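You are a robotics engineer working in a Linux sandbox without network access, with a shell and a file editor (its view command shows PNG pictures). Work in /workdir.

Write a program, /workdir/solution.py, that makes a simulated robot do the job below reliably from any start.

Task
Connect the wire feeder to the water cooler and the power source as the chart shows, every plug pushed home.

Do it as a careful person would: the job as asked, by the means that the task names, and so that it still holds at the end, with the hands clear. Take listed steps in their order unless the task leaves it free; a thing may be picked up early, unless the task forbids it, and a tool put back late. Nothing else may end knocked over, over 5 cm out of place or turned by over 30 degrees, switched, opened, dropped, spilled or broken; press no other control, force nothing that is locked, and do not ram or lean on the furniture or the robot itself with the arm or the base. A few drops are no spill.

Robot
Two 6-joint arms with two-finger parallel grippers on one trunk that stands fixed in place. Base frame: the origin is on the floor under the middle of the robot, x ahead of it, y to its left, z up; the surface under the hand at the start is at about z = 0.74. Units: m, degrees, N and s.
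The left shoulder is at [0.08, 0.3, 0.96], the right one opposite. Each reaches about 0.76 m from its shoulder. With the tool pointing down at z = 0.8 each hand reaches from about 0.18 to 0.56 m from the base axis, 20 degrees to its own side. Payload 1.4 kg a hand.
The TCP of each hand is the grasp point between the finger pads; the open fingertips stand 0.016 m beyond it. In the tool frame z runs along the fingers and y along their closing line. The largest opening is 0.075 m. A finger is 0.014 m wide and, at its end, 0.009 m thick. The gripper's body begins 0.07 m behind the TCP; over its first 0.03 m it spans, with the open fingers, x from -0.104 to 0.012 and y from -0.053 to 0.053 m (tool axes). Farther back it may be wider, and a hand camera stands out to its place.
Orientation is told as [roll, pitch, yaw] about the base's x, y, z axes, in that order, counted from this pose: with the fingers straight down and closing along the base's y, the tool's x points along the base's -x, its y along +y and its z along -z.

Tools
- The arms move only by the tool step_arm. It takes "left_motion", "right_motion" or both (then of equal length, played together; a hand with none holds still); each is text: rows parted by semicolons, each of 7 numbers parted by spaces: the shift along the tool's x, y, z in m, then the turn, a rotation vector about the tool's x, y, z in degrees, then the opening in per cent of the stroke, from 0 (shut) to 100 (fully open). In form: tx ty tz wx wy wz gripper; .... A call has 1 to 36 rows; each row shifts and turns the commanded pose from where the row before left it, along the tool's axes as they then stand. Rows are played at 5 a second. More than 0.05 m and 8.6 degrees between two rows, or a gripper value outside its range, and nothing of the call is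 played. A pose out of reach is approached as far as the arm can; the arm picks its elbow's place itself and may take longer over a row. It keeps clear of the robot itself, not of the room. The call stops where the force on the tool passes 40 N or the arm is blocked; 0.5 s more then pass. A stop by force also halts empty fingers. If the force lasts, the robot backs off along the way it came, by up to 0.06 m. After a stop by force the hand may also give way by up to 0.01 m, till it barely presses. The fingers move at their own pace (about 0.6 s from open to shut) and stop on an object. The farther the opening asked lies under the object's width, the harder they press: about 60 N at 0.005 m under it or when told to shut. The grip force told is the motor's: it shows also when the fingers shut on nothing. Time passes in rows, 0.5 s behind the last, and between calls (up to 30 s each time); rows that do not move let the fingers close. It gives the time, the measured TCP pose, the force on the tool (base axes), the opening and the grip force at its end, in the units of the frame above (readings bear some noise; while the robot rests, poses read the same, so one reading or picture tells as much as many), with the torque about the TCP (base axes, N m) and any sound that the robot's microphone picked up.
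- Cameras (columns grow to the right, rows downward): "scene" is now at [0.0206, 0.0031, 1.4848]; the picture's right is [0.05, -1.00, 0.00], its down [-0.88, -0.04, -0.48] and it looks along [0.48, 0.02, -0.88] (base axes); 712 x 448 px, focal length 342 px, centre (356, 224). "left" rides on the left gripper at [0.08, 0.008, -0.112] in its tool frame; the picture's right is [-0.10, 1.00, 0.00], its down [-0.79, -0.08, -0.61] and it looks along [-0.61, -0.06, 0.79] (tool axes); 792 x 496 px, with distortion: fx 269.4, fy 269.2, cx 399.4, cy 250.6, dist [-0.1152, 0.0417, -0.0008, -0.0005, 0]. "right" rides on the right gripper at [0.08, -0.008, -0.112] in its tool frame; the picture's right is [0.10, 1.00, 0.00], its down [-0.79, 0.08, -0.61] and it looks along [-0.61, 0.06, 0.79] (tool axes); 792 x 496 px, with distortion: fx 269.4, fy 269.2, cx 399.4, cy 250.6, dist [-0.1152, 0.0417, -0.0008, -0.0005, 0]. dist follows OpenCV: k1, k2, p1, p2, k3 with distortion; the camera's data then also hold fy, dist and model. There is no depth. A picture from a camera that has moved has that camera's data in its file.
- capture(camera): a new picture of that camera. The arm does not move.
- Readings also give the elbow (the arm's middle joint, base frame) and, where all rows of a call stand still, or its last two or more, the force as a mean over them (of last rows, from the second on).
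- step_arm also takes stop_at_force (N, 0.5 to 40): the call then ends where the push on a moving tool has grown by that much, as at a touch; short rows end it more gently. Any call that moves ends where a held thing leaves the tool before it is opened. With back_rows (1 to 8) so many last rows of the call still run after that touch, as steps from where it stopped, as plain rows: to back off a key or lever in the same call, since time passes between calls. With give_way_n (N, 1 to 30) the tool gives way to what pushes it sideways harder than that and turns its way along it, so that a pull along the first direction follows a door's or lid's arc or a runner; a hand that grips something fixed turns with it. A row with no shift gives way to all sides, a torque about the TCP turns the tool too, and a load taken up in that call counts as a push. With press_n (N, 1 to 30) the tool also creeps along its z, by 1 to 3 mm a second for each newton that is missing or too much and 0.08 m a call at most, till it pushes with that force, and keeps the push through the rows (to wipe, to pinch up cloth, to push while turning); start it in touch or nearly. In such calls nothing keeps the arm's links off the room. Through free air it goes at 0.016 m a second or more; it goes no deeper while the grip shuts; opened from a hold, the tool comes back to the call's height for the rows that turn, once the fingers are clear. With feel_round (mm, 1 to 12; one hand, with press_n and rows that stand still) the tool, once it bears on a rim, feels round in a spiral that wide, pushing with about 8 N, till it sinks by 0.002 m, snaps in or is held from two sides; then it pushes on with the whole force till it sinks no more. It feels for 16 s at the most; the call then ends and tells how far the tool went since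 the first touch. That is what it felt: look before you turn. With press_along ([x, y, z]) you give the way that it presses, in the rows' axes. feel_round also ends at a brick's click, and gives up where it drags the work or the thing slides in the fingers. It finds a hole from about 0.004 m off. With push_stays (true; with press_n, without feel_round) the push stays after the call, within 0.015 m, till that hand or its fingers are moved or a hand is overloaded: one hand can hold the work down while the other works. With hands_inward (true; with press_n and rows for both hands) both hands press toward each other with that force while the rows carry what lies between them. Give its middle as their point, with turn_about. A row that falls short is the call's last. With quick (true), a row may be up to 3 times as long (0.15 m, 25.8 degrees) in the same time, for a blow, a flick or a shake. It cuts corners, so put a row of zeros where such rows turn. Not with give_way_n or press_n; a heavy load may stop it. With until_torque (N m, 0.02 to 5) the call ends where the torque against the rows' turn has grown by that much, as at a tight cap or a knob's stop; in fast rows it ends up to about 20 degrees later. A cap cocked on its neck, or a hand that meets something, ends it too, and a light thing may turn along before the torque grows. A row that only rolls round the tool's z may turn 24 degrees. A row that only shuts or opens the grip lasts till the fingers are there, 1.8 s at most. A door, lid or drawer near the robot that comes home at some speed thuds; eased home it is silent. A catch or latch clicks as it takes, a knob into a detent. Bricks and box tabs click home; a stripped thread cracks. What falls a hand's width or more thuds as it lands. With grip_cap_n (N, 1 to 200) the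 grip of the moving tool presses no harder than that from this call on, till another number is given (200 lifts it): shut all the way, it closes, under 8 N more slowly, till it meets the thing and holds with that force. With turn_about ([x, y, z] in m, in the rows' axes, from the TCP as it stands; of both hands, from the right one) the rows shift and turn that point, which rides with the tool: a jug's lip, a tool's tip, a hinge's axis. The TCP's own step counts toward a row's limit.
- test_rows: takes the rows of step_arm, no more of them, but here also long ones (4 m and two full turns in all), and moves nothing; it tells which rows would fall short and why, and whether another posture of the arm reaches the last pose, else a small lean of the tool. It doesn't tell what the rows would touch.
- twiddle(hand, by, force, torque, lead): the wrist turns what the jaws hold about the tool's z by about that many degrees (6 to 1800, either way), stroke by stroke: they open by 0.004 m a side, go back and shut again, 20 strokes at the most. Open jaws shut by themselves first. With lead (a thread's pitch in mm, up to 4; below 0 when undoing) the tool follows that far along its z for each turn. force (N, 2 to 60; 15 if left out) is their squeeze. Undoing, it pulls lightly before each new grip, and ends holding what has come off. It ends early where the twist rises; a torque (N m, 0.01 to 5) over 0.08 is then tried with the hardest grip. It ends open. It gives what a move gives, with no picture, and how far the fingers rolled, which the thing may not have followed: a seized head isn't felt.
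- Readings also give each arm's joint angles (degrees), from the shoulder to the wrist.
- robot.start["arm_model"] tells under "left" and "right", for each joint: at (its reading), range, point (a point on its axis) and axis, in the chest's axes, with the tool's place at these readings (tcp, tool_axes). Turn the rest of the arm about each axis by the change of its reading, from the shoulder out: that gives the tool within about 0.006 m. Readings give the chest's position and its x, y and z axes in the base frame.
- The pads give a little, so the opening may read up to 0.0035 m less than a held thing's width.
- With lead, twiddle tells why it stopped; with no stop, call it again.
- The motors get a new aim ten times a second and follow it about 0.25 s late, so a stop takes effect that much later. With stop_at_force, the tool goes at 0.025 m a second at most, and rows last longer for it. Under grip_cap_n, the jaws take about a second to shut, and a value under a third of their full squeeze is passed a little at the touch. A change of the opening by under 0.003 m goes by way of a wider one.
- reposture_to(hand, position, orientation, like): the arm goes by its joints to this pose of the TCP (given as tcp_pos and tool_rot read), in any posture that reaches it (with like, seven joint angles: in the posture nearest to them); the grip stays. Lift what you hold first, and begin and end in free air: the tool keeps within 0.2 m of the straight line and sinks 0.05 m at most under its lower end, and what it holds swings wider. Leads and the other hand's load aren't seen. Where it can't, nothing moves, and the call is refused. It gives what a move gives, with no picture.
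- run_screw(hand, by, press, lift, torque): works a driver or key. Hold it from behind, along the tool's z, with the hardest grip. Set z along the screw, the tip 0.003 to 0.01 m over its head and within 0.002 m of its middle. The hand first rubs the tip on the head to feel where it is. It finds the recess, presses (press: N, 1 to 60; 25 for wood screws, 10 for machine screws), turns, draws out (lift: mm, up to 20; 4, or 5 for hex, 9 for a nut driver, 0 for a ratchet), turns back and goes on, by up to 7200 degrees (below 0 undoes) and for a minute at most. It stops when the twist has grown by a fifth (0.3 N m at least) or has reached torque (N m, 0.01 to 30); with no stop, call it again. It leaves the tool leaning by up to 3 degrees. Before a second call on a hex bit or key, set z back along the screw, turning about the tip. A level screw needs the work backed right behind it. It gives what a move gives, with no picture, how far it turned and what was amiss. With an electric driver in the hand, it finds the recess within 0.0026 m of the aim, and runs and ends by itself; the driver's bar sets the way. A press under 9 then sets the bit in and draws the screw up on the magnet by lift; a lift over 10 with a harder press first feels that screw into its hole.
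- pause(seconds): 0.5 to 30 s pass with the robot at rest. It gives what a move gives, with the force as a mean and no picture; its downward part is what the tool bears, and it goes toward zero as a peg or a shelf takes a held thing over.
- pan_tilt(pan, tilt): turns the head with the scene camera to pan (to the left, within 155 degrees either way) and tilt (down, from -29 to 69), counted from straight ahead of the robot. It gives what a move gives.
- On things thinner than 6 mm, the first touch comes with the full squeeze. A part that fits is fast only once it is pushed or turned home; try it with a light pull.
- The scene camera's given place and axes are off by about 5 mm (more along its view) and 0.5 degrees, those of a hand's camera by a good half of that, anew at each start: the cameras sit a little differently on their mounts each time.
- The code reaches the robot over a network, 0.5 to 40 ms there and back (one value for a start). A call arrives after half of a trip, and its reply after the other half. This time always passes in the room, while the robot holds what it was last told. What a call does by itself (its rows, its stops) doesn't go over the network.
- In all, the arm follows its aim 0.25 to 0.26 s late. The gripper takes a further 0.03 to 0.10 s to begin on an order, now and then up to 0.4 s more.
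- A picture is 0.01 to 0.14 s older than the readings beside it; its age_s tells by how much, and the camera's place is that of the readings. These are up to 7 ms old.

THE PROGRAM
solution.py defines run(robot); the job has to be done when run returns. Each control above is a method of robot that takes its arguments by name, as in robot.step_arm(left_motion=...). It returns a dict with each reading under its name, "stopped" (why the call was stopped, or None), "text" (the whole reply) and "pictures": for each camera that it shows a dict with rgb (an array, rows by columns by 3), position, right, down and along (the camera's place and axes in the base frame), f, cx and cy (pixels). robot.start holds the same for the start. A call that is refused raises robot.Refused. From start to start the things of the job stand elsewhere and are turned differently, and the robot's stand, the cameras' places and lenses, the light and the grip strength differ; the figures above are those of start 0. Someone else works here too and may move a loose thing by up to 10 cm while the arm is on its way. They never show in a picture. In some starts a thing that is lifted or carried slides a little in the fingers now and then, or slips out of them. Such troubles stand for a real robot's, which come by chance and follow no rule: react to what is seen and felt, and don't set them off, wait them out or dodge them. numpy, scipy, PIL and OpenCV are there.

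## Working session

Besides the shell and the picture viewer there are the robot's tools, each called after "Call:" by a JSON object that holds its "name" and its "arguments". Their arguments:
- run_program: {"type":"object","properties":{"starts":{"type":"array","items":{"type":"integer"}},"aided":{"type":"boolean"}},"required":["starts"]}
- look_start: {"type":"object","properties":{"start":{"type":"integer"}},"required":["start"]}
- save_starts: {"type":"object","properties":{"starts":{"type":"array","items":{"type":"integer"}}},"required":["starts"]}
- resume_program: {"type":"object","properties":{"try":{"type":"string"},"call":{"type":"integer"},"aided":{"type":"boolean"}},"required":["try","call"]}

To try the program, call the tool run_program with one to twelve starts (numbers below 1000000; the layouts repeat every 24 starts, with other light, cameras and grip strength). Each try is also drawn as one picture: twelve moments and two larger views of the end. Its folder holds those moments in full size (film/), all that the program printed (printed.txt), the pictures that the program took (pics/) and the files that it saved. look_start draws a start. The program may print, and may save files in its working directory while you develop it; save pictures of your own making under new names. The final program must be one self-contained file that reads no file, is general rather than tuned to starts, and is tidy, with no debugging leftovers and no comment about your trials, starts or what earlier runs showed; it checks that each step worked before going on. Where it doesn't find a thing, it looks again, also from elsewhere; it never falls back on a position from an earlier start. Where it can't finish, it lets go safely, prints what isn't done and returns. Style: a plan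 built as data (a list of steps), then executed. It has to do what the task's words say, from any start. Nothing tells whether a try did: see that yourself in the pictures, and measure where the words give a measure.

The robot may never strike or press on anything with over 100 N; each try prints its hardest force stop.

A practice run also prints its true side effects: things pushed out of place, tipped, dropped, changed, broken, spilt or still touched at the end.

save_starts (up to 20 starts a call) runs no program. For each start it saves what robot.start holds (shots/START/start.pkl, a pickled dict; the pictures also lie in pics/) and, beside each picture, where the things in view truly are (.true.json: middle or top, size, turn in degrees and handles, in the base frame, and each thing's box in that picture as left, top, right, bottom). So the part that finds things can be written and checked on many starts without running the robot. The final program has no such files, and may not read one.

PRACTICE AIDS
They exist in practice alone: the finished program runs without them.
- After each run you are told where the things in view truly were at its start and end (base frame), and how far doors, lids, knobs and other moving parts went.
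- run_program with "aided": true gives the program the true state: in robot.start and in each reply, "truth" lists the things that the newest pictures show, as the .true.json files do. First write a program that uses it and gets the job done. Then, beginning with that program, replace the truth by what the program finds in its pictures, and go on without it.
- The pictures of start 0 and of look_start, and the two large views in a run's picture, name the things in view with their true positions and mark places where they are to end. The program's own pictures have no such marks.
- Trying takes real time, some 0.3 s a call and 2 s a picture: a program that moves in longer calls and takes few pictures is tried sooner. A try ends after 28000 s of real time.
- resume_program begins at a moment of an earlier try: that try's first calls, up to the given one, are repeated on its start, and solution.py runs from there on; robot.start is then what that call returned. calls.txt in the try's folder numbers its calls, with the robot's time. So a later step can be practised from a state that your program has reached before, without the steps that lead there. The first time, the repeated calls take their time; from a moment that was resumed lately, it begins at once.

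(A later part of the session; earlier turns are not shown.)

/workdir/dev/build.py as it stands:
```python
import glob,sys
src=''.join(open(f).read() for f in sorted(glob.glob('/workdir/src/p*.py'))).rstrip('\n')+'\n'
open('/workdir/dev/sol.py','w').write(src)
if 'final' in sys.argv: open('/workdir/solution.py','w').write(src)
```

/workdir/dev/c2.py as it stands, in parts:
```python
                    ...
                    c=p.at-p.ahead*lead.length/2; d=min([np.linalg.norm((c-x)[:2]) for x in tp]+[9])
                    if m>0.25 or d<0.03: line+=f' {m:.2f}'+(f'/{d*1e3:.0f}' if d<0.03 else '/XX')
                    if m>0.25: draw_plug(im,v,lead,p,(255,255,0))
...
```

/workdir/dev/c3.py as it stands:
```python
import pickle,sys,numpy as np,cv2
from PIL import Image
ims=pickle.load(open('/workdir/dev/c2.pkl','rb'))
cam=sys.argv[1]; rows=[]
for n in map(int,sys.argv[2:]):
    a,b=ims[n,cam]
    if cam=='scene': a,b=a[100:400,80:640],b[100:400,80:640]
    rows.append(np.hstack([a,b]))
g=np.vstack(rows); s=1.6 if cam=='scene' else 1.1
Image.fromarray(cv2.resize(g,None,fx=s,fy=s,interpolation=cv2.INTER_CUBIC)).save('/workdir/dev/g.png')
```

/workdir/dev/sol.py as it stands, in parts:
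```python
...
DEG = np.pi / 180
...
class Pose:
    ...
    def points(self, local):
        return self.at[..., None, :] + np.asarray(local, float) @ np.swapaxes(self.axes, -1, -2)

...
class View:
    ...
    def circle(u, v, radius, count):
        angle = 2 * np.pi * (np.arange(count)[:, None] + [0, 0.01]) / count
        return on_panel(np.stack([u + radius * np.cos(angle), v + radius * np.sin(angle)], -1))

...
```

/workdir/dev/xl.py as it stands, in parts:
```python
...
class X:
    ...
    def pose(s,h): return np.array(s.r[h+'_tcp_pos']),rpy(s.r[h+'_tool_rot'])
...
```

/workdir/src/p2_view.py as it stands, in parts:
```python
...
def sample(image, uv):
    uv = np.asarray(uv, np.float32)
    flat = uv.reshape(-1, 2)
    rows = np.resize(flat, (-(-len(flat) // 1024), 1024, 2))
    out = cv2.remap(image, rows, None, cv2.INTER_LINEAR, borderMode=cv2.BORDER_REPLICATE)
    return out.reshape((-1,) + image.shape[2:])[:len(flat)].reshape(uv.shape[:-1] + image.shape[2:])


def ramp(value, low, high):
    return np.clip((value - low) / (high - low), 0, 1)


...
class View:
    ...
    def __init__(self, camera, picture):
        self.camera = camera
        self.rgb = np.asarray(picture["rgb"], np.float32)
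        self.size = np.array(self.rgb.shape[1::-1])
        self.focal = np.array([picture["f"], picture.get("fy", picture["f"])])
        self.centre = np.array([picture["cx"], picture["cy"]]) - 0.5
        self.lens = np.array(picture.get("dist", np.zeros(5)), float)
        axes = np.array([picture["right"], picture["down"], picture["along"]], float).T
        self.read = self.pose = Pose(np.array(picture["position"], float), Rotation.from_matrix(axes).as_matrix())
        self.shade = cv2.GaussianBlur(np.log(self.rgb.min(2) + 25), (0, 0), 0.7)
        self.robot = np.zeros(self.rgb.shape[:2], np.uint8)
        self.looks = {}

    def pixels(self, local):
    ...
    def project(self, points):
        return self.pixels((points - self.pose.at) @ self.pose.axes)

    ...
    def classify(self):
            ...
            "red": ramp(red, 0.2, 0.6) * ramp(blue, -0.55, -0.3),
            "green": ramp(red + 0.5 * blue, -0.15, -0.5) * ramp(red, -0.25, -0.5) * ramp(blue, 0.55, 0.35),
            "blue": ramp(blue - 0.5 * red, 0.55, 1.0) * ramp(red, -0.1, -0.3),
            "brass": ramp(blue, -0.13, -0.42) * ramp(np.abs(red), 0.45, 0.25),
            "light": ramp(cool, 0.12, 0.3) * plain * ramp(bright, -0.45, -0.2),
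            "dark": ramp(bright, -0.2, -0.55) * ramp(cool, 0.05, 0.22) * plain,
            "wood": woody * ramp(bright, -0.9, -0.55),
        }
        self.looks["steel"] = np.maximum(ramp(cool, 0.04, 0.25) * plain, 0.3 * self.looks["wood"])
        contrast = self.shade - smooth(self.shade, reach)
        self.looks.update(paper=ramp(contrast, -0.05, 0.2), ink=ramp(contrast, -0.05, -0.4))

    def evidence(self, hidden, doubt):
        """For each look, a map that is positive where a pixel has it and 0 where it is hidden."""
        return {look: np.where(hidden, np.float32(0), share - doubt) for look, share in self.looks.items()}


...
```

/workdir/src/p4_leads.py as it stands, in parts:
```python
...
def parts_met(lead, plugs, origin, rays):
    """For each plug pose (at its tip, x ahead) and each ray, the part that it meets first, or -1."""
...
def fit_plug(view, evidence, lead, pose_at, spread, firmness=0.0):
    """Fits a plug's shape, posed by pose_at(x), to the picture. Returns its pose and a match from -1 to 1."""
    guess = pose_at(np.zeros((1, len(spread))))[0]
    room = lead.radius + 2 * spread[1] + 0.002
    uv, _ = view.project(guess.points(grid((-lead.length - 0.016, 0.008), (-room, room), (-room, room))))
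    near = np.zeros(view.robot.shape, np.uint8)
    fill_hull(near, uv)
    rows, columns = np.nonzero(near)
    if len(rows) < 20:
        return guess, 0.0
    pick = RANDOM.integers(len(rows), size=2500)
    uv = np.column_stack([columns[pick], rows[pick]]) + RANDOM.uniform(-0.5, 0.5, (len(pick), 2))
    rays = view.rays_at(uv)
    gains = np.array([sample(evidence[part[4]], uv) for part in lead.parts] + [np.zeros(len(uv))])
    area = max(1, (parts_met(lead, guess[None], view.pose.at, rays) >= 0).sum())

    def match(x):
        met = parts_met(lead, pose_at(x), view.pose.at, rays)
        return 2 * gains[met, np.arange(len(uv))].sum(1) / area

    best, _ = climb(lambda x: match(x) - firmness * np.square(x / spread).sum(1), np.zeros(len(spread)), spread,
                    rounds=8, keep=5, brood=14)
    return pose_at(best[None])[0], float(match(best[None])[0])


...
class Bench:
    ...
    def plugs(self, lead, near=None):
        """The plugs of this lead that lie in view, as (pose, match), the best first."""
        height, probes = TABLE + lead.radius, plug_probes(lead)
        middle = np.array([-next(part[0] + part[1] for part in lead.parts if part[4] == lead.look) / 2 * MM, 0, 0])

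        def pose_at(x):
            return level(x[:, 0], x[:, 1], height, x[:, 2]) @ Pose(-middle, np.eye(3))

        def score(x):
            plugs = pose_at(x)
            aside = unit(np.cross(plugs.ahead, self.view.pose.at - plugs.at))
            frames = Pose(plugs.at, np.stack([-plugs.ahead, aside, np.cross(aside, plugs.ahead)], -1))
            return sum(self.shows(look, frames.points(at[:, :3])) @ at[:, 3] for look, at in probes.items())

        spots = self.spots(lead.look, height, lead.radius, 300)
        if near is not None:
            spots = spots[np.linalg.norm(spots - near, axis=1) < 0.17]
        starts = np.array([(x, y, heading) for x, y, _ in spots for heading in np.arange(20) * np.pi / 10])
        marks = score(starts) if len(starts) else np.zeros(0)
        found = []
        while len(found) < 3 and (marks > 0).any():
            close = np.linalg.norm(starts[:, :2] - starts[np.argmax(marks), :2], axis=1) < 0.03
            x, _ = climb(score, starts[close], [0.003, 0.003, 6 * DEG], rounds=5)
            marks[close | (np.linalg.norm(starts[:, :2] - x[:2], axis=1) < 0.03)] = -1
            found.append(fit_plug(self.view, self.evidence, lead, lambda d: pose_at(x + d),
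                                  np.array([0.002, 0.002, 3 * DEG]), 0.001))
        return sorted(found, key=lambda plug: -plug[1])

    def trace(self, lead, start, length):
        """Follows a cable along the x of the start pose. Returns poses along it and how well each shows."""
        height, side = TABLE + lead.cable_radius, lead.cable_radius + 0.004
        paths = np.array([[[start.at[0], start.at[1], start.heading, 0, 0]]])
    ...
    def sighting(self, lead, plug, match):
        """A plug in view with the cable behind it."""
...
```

View /workdir/dev/g.png

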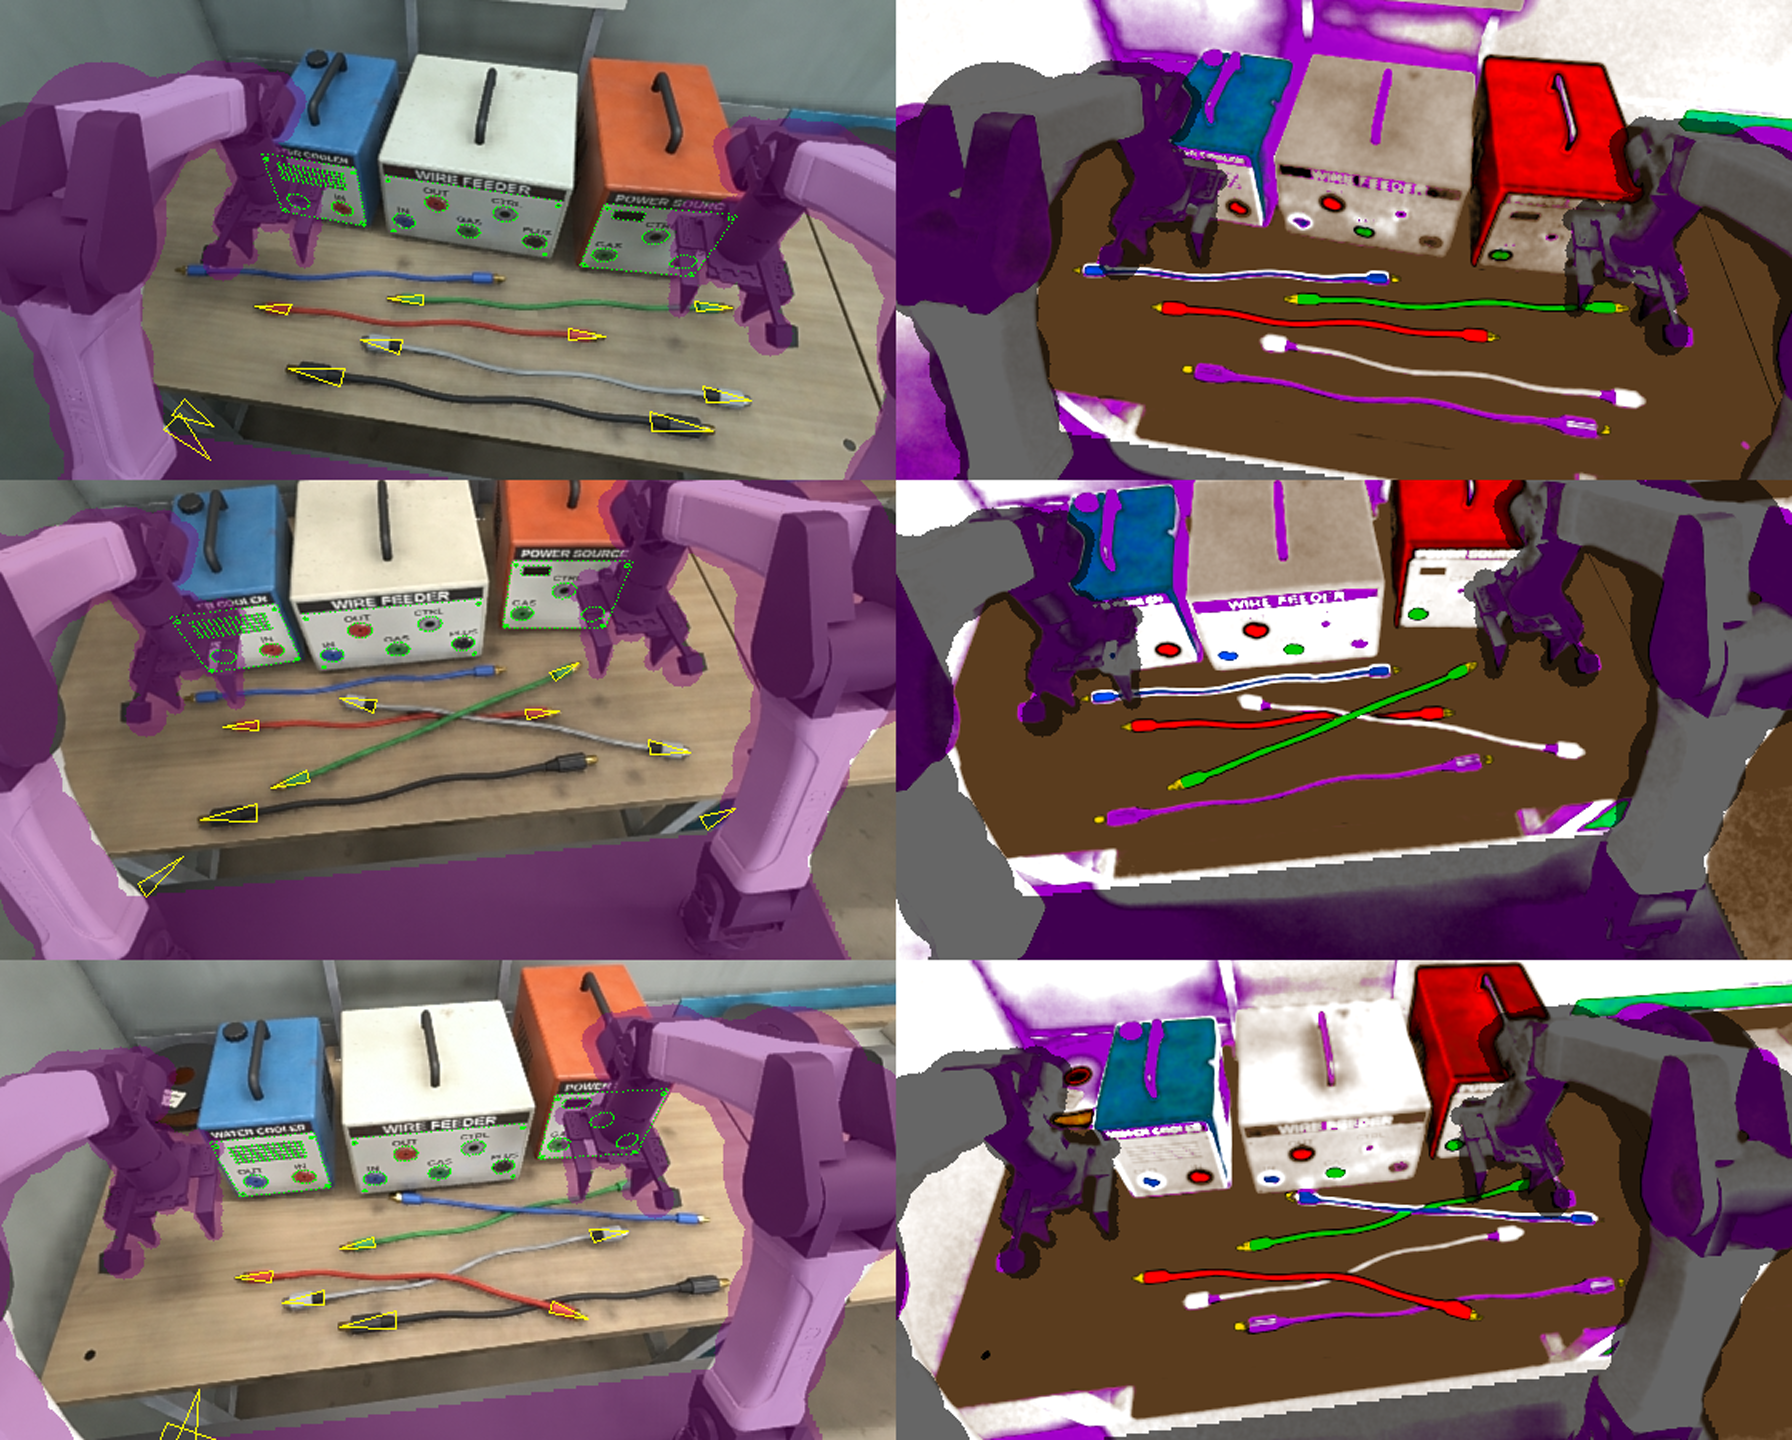

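```bash
cd /workdir; python3 - <<'E'
import re
p='src/p2_view.py'; s=open(p).read()
old=s[s.index('        self.looks = {\n            "red"'):s.index('        self.looks["steel"]')]
new='''        speck = cv2.getStructuringElement(cv2.MORPH_ELLIPSE, (5, 5))
        bluish = ramp(blue - 0.5 * red, 0.5, 0.8) * ramp(red, -0.1, -0.3)
        plain = plain * (1 - ramp(cv2.dilate(bluish, speck), 0.3, 0.7))
        dark = cv2.morphologyEx(ramp(bright, -0.15, -0.45) * plain, cv2.MORPH_CLOSE, speck) * ramp(cool, 0.05, 0.2)
        self.looks = {
            "red": ramp(red, 0.2, 0.6) * ramp(blue, -0.55, -0.3),
            "green": ramp(red + 0.5 * blue, -0.15, -0.5) * ramp(red, -0.25, -0.5) * ramp(blue, 0.55, 0.35),
            "blue": bluish,
            "brass": ramp(blue, -0.13, -0.42) * ramp(np.abs(red), 0.45, 0.25),
            "light": ramp(cool, 0.12, 0.3) * plain * ramp(bright, -0.45, -0.2) * (1 - dark),
            "dark": dark,
            "wood": woody * ramp(bright, -0.9, -0.55),
        }
'''
s=s.replace(old,new); open(p,'w').write(s)
p='src/p4_leads.py'; s=open(p).read()
s=s.replace('''    return pose_at(best[None])[0], float(match(best[None])[0])
''','''    beside = parts_met(lead, pose_at(best[None]), view.pose.at, rays)[0] < 0
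    spill = 2 * np.maximum(sample(evidence[lead.look], uv), 0)[beside].mean()
    return pose_at(best[None])[0], float(match(best[None])[0] - spill)
''')
s=s.replace('''            found.append(fit_plug(self.view, self.evidence, lead, lambda d: pose_at(x + d),
                                  np.array([0.002, 0.002, 3 * DEG]), 0.001))
        return sorted(found, key=lambda plug: -plug[1])
''','''            found.append(fit_plug(self.view, self.evidence, lead, lambda d: pose_at(x + d),
                                  np.array([0.002, 0.002, 3 * DEG]), 0.001))
        found.sort(key=lambda plug: -plug[1])
        middles = [plug.points([middle])[0] for plug, _ in found]
        return [found[i] for i in range(len(found))
                if all(np.linalg.norm(middles[i] - better) > 0.035 for better in middles[:i])]
''')
open(p,'w').write(s)
p='dev/c2.py'; s=open(p).read()
s=s.replace('''if m>0.25 or d<0.03: line+=f' {m:.2f}'+(f'/{d*1e3:.0f}' if d<0.03 else '/XX')''','''S=B.sighting(lead,p,m); sh=S.shown[S.behind>lead.length]
                    if m>0.15 or d<0.03: line+=f' {m:.2f}'+(f'/{d*1e3:.0f}' if d<0.03 else '/XX')+f'/{sh[:8].sum()},{sh.sum()}'
                    if m>0.25:
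                        for u in v.project(S.spine.at[S.shown])[0]: cv2.circle(im,tuple(int(round(a)) for a in u),1,(0,255,255),-1)''')
open(p,'w').write(s)
E
python3 dev/build.py; (python3 dev/c2.py scene > dev/c2s.txt 2>&1; cp dev/c2.pkl dev/c2s.pkl; python3 dev/c2.py left,right > dev/c2h.txt 2>&1) ; cat dev/c2s.txt dev/c2h.txt
```

```text
 0 s |blu 0.52/2/5,34 0.36/5/8,34 |red 0.61/6/8,37 0.49/7/8,37 |gre 0.68/5/8,37 0.58/7/8,37 |gre 0.55/5/8,37 0.50/6/8,37 0.33/XX/0,0 |bla 0.27/6/8,12 0.21/XX/8,16 6.3
 1 s |blu 0.17/11/6,27 |red 0.68/8/8,37 0.54/10/8,37 |gre 0.71/9/8,37 0.66/10/8,37 |gre 0.44/9/4,13 0.42/11/6,10 0.29/XX/0,3 |bla 0.53/9/8,37 0.42/9/8,37 0.34/XX/8,18 6.8
 2 s |blu 0.54/3/8,37 0.45/3/8,37 |red 0.67/4/8,37 0.67/3/8,37 |gre 0.81/5/8,29 0.61/4/4,30 0.16/XX/8,19 |gre 0.73/2/8,32 0.54/2/6,31 0.50/XX/0,10 |bla 0.62/4/8,37 0.42/2/8,37 7.1
 3 s |blu 0.53/5/3,26 0.27/8/8,25 |red 0.59/2/5,33 0.48/6/8,33 |gre 0.55/7/8,34 0.30/3/6,35 |gre 0.65/5/6,25 0.60/4/7,24 0.31/XX/8,10 |bla 0.66/2/8,37 0.62/10/8,37 6.9
 4 s |blu 0.40/3/8,33 0.33/3/8,36 |red 0.64/2/8,37 0.37/5/8,37 |gre 0.68/1/5,32 |gre 0.58/XX/2,2 0.52/3/1,2 0.34/3/1,4 |bla 0.55/6/8,37 0.52/2/8,37 5.2
 5 s |blu 0.38/1/8,37 0.22/1/8,37 |red 0.66/1/8,37 0.53/2/8,37 |gre 0.64/2/6,31 0.51/2/5,32 |gre 0.55/1/8,36 0.25/XX/5,11 0.24/XX/0,0 |bla 0.59/2/8,37 0.53/3/8,37 5.0
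 6 s |blu 0.40/4/7,22 |red 0.71/2/8,35 0.61/4/6,35 |gre 0.69/5/6,34 |gre 0.60/3/4,29 0.53/6/8,30 |bla 0.55/1/8,37 0.50/7/8,37 6.7
 7 s |blu 0.31/XX/1,1 0.23/2/4,12 |red 0.61/5/8,37 0.52/5/8,37 |gre 0.55/XX/5,5 0.50/6/8,34 0.49/4/5,34 |gre 0.52/4/3,20 0.52/6/8,24 0.36/XX/7,36 |bla 0.67/4/8,37 0.67/5/8,37 0.36/XX/2,3 6.8
 8 s |blu 0.26/14/5,20 0.22/7/7,22 |red 0.50/8/4,29 0.46/14/8,29 |gre 0.56/11/8,37 0.43/XX/1,1 0.43/6/8,37 |gre 0.59/11/7,32 0.55/9/8,31 0.51/XX/1,8 |bla 0.65/12/8,37 0.52/4/8,37 0.35/XX/0,0 6.1
 9 s |blu 0.31/3/8,31 |red 0.68/3/8,36 0.66/1/8,37 |gre 0.72/2/8,34 |gre 0.54/3/8,34 0.53/1/6,34 0.34/XX/4,6 |bla 0.63/4/8,37 0.57/4/8,37 5.9
10 s |blu 0.28/15/0,19 0.05/10/6,21 |red 0.62/13/8,37 0.60/13/8,37 |gre 0.59/12/8,31 0.21/14/4,30 |gre 0.56/XX/0,0 0.53/10/2,15 0.47/13/7,18 |bla 0.58/12/8,32 0.53/9/8,32 5.9
11 s |blu 0.35/10/8,31 |red 0.66/9/8,37 0.54/9/8,37 |gre 0.65/9/8,32 0.46/8/8,33 |gre 0.59/8/6,31 0.56/6/7,29 0.23/XX/2,2 |bla 0.56/8/8,37 0.33/7/8,37 0.22/XX/3,3 6.9
12 s |blu 0.44/11/8,25 0.22/13/0,26 |red 0.54/12/8,35 0.16/XX/8,36 |gre 0.83/11/5,34 0.64/13/8,34 0.33/XX/8,12 |gre 0.30/11/0,1 0.22/5/0,0 |bla 0.41/8/8,26 5.9
13 s |blu -0.04/2/0,0 |red 0.56/4/8,37 0.46/1/8,37 |gre 0.52/3/7,31 0.35/XX/5,5 0.22/XX/7,7 |gre 0.50/XX/2,2 0.41/2/1,1 0.41/3/0,2 |bla 0.27/5/2,5 0.27/2/2,7 0.16/XX/0,0 5.9
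14 s |blu 0.45/3/8,37 0.10/12/8,37 |red 0.69/5/8,37 0.54/3/8,37 |gre 0.75/1/8,33 0.16/28/4,33 |gre 0.66/5/8,37 0.54/4/8,37 0.33/XX/0,0 |bla 0.61/4/8,37 0.59/6/8,37 6.3
15 s |blu 0.53/4/8,37 0.46/3/8,37 |red 0.57/1/5,34 0.53/1/8,33 |gre 0.67/2/8,37 0.31/14/8,37 |gre 0.57/2/7,35 0.54/5/8,36 0.46/XX/0,0 |bla 0.67/4/8,37 0.47/2/8,37 4.4
16 s |blu 0.49/1/8,37 0.45/7/7,36 |red 0.69/1/8,37 0.66/5/8,37 |gre 0.71/3/8,37 0.31/15/8,37 |gre 0.52/9/8,32 0.35/5/3,32 0.30/XX/5,34 |bla 0.59/1/8,37 0.54/5/8,37 5.5
17 s |blu 0.23/2/7,7 |red 0.54/1/5,34 0.50/2/8,33 |gre 0.59/1/8,37 0.57/4/8,37 |gre 0.56/1/8,32 0.56/3/7,31 |bla 0.51/0/5,30 0.39/5/8,30 4.5
18 s |blu 0.36/3/8,29 0.15/XX/8,28 |red 0.65/4/8,37 0.54/5/8,37 |gre 0.67/2/8,33 0.38/6/5,34 |gre 0.59/3/8,35 0.51/5/8,36 0.47/XX/4,4 |bla 0.54/2/8,37 0.53/5/8,37 5.6
19 s |blu 0.44/8/2,11 0.23/5/6,9 |red 0.50/3/8,37 0.48/8/8,37 |gre 0.67/5/8,37 0.51/5/8,37 |gre 0.59/5/5,32 0.59/2/8,33 0.40/XX/5,7 |bla 0.51/6/8,37 0.47/4/8,37 0.35/XX/2,2 5.6
20 s |blu 0.20/7/0,14 |red 0.53/9/8,37 0.45/7/8,37 |gre 0.44/8/4,24 0.19/6/3,22 |gre 0.55/7/4,10 0.51/7/2,13 |bla 0.58/7/8,31 0.51/10/7,29 4.5
21 s |blu 0.46/3/8,33 0.41/6/7,33 |red 0.64/3/8,37 0.52/3/8,37 |gre 0.67/2/8,34 |gre 0.82/3/8,37 0.64/4/8,37 0.54/XX/0,0 |bla 0.69/2/8,37 0.47/XX/2,2 0.47/6/8,37 4.6
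22 s |blu 0.19/8/3,8 -0.07/20/2,2 |red 0.55/6/8,29 0.45/7/8,29 |gre 0.40/8/6,23 0.33/8/7,23 |gre 0.49/6/5,23 0.46/XX/8,9 0.41/XX/0,0 |bla 4.5
23 s |blu 0.37/6/8,35 |red 0.73/5/8,37 0.68/3/8,37 |gre 0.72/5/8,32 0.17/XX/8,31 0.07/6/3,32 |gre 0.67/4/8,37 0.66/6/8,37 0.29/XX/8,15 |bla 0.21/XX/3,3 0.21/4/8,37 0.13/5/8,37 4.6
 0 l |blu 0.46/2/8,37 0.41/8/8,37 |red 0.78/2/8,37 0.63/7/8,37 |gre 0.73/4/8,23 |gre 0.54/4/7,11 0.49/XX/0,0 0.33/XX/0,0 |bla 0.28/XX/0,11 4.5
 0 r |blu 0.51/5/8,21 |red 0.67/6/8,12 |gre 0.70/10/8,37 0.52/16/8,37 |gre 0.69/9/8,32 |bla 0.58/XX/3,3 4.6
 1 l |blu 0.50/12/8,34 0.42/13/8,33 |red 0.72/12/8,34 |gre 0.57/11/8,23 |gre 0.67/XX/0,0 0.52/13/7,23 |bla 0.79/13/8,21 5.0
 1 r |blu 0.39/14/8,32 |red 0.67/13/8,30 |gre 0.75/14/8,37 0.71/10/8,37 |gre 0.72/14/8,31 |bla 0.73/12/8,18 4.5
 2 l |blu 0.74/3/7,32 |red 0.82/3/8,20 |gre 0.57/3/0,0 |gre 0.16/XX/0,0 |bla 3.5
 2 r |blu 0.39/4/8,28 0.36/2/0,27 0.16/XX/8,30 |red 0.77/2/8,37 0.60/7/8,37 |gre 0.80/3/8,37 0.75/2/8,37 0.43/XX/0,0 |gre 0.71/3/8,37 0.66/XX/3,3 0.61/5/8,37 |bla 4.6
 3 l |blu 0.78/5/4,33 0.41/7/8,33 |red 0.26/1/5,21 |gre 0.82/5/8,37 0.62/7/8,37 |gre 0.73/6/8,25 0.51/XX/7,10 0.49/XX/8,26 |bla 0.59/4/7,7 4.8
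 3 r |blu |red 0.74/4/8,33 0.63/3/4,33 |gre 0.68/3/8,19 |gre 0.76/XX/3,3 0.75/2/8,32 |bla 0.79/7/8,36 0.42/XX/3,3 4.5
 4 l |blu 0.61/4/8,37 0.41/6/8,37 |red 0.71/4/8,29 |gre 0.77/3/6,17 |gre 0.48/XX/0,0 0.47/8/2,2 0.36/XX/0,0 |bla 0.40/3/6,6 4.5
 4 r |blu 0.42/4/8,23 |red 0.64/2/8,22 |gre 0.67/7/8,32 0.59/2/3,30 |gre 0.52/4/8,37 0.32/3/8,37 |bla 0.51/XX/3,3 0.27/XX/8,12 4.3
 5 l |blu 0.58/1/5,34 0.39/4/8,35 |red 0.71/2/8,31 |gre 0.60/0/7,23 |gre 0.44/4/7,8 0.32/XX/5,11 0.25/XX/0,0 |bla 0.65/1/8,10 4.2
 5 r |blu |red 0.73/0/8,29 |gre 0.68/1/6,33 0.65/1/8,33 |gre 0.79/XX/0,0 0.62/2/8,37 0.57/1/8,37 |bla 0.83/1/8,34 4.5
 6 l |blu 0.50/8/4,17 0.34/3/5,23 |red 0.73/6/8,35 0.22/3/7,36 |gre 0.26/14/5,27 |gre 0.32/XX/0,0 0.22/XX/0,0 0.18/XX/0,0 |bla 0.80/4/8,23 4.6
 6 r |blu 0.55/5/8,22 |red 0.70/4/7,18 |gre 0.72/5/8,33 0.57/4/7,33 |gre 0.70/5/8,37 0.62/6/8,37 |bla 0.77/5/8,25 0.71/XX/2,4 0.48/XX/4,4 4.5
 7 l |blu 0.62/6/8,37 0.55/4/8,37 |red 0.79/4/8,36 |gre 0.68/4/8,25 |gre 0.52/4/7,12 0.40/XX/0,0 0.36/XX/0,0 |bla 0.52/6/8,13 0.44/XX/5,5 4.3
 7 r |blu 0.61/4/8,12 |red 0.67/5/8,18 |gre 0.66/5/8,37 0.42/23/8,37 |gre 0.71/7/8,30 |bla 0.54/6/8,17 4.3
 8 l |blu 0.46/6/8,36 0.39/13/8,36 |red 0.83/11/8,28 |gre 0.78/9/8,33 |gre 0.58/9/7,15 0.23/XX/0,0 |bla 0.33/XX/8,11 4.4
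 8 r |blu 0.58/10/8,29 |red 0.69/9/7,23 |gre 0.76/8/8,28 |gre 0.73/8/8,35 0.57/11/8,34 0.27/XX/1,1 |bla 0.72/8/8,15 0.47/XX/3,3 4.5
 9 l |blu 0.63/4/7,32 0.48/1/8,32 |red 0.78/3/8,37 0.50/16/8,37 |gre 0.68/1/8,20 |gre 0.60/1/7,17 0.48/XX/0,0 |bla 0.55/3/8,10 0.42/XX/3,3 4.4
 9 r |blu 0.41/3/7,21 |red 0.67/3/8,26 |gre 0.72/4/8,37 0.65/7/8,37 |gre 0.76/1/8,37 0.61/XX/1,1 |bla 0.71/4/8,35 0.51/XX/3,3 4.3
10 l |blu 0.46/13/8,12 |red 0.78/15/8,21 |gre 0.63/13/8,15 |gre 0.59/XX/1,1 0.57/14/7,12 0.40/XX/0,0 |bla 4.4
10 r |blu 0.59/13/8,37 0.45/11/8,37 |red 0.17/XX/8,20 |gre 0.71/14/8,34 0.42/10/7,34 |gre 0.75/11/8,25 |bla 0.64/XX/7,15 0.31/XX/0,0 4.8
11 l |blu 0.52/9/8,30 0.45/8/8,30 |red 0.65/8/8,32 |gre 0.73/9/8,26 |gre 0.48/8/7,9 0.41/XX/0,0 0.34/XX/0,0 |bla 0.22/XX/2,2 0.02/7/3,3 4.6
11 r |blu 0.62/7/8,34 |red 0.74/5/7,34 |gre 0.72/6/8,34 0.64/8/8,34 |gre 0.71/3/8,37 0.38/6/8,37 |bla 0.78/XX/8,8 4.8
12 l |blu 0.73/14/8,28 |red 0.70/13/8,14 |gre 0.55/11/1,1 |gre 0.27/17/0,0 0.05/4/1,16 |bla 0.65/XX/3,3 0.50/XX/6,10 0.46/11/8,25 4.1
12 r |blu 0.20/XX/2,2 |red 0.74/11/3,3 0.16/XX/2,2 |gre 0.37/XX/2,2 |gre 0.28/XX/0,0 0.09/7/0,0 |bla 0.17/7/4,4 4.9
13 l |blu 0.56/6/7,36 0.51/3/8,36 |red 0.76/5/8,31 |gre 0.68/2/8,19 |gre 0.59/5/8,11 0.23/XX/0,0 |bla 0.77/6/8,11 0.22/XX/7,7 5.1
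13 r |blu 0.50/1/8,21 |red 0.63/3/8,21 |gre 0.73/3/7,36 0.66/4/8,36 |gre 0.64/4/8,33 0.55/XX/0,0 0.36/XX/0,0 |bla 0.69/3/8,18 0.38/XX/8,12 0.26/XX/7,10 5.5
14 l |blu 0.56/4/6,35 0.50/7/8,35 |red 0.82/6/8,37 0.48/23/8,37 |gre 0.63/3/8,24 |gre 0.67/7/8,14 0.25/XX/0,0 |bla 0.84/5/8,28 5.3
14 r |blu 0.64/1/8,34 |red 0.70/1/8,19 |gre 0.74/5/7,33 0.68/2/8,33 |gre 0.77/3/8,29 |bla 0.71/4/8,24 5.0
15 l |blu 0.73/4/8,37 0.43/4/8,37 |red 0.74/0/6,27 |gre 0.72/1/8,20 |gre 0.55/0/7,18 0.36/XX/0,0 0.36/XX/0,0 |bla 0.37/XX/1,1 0.36/3/3,3 4.8
15 r |blu 0.67/4/7,20 |red 0.66/2/8,34 0.63/2/5,34 |gre 0.73/3/8,37 0.64/2/8,37 |gre 0.77/4/8,33 |bla 0.21/XX/8,20 6.6
16 l |blu 0.38/2/6,31 |red 0.81/1/8,37 0.42/14/8,37 |gre 0.68/4/8,16 |gre 0.44/6/3,3 0.33/XX/0,0 0.28/XX/0,0 |bla 0.57/XX/0,0 4.6
16 r |blu 0.66/7/8,35 |red 0.72/6/8,9 |gre 0.78/9/8,37 0.68/5/8,37 |gre 0.65/11/8,33 |bla 0.46/XX/2,2 4.5
17 l |blu 0.41/4/8,26 0.37/5/4,28 |red 0.59/7/8,37 0.57/4/8,37 |gre 0.66/2/8,37 |gre 0.58/4/7,17 0.24/XX/4,4 |bla 0.64/3/8,14 4.3
17 r |blu 0.60/1/8,13 |red 0.71/1/8,8 |gre 0.81/3/8,35 |gre 0.71/2/8,24 0.20/XX/0,0 |bla 0.19/XX/0,0 4.2
18 l |blu 0.51/6/8,29 0.51/5/8,29 0.20/XX/2,22 |red 0.69/5/8,30 |gre 0.64/5/8,23 |gre 0.63/XX/7,20 0.60/6/7,13 0.56/XX/7,15 |bla 0.80/4/8,17 4.7
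18 r |blu 0.40/3/8,30 |red 0.67/5/8,34 |gre 0.72/5/8,34 0.32/8/8,35 |gre 0.72/7/8,35 |bla 0.77/8/8,23 0.39/XX/0,0 4.6
19 l |blu 0.50/7/0,16 0.37/3/2,17 0.19/XX/7,10 |red 0.81/6/8,37 0.69/4/8,37 |gre 0.77/4/8,33 |gre 0.71/5/8,31 0.41/XX/0,0 0.28/XX/6,12 |bla 0.85/5/8,30 0.49/XX/4,4 5.3
19 r |blu 0.46/4/6,6 |red 0.71/2/8,10 |gre 0.76/3/8,29 |gre 0.77/1/8,18 |bla 4.0
20 l |blu 0.40/5/8,25 0.19/XX/2,16 |red 0.73/6/8,36 |gre 0.61/6/8,28 |gre 0.53/5/7,21 0.29/XX/0,0 |bla 0.63/6/8,16 4.3
20 r |blu 0.58/7/8,29 |red 0.72/7/8,29 |gre 0.69/9/8,34 |gre 0.76/7/8,33 |bla 0.80/5/8,25 0.62/XX/0,3 4.6
21 l |blu 0.65/3/8,33 0.44/9/6,33 |red 0.80/2/8,37 |gre 0.74/3/8,14 |gre 0.63/5/3,3 0.33/XX/7,20 |bla 0.33/4/8,13 4.8
21 r |blu 0.03/22/7,25 |red 0.70/1/8,17 |gre 0.71/6/8,37 0.65/1/8,37 |gre 0.70/5/8,36 |bla 0.54/4/8,19 4.6
22 l |blu 0.62/7/8,35 0.03/8/6,35 |red 0.67/5/8,26 |gre 0.26/7/7,17 |gre 0.66/4/6,14 0.55/XX/7,16 |bla 0.58/XX/3,3 0.34/14/8,32 4.4
22 r |blu 0.62/8/4,16 |red 0.61/7/8,21 |gre 0.55/8/8,29 0.29/8/7,29 |gre 0.61/8/0,0 0.38/XX/0,0 |bla 0.16/XX/7,17 4.4
23 l |blu 0.64/6/8,33 0.37/7/8,32 0.17/XX/8,10 |red 0.80/7/8,33 |gre 0.66/6/8,12 |gre 0.58/5/7,8 0.48/XX/0,0 0.42/XX/3,14 |bla -0.39/22/3,8 4.6
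23 r |blu 0.57/8/8,36 |red 0.76/9/8,21 |gre 0.75/7/8,37 0.67/13/8,37 |gre 0.66/13/8,37 0.58/XX/0,0 |bla 4.8
```

```bash
cd /workdir; cp dev/c2.pkl dev/c2h.pkl; cp dev/c2s.pkl dev/c2.pkl; python3 dev/c3.py scene 13 4 22
```

```text
(no output)
```

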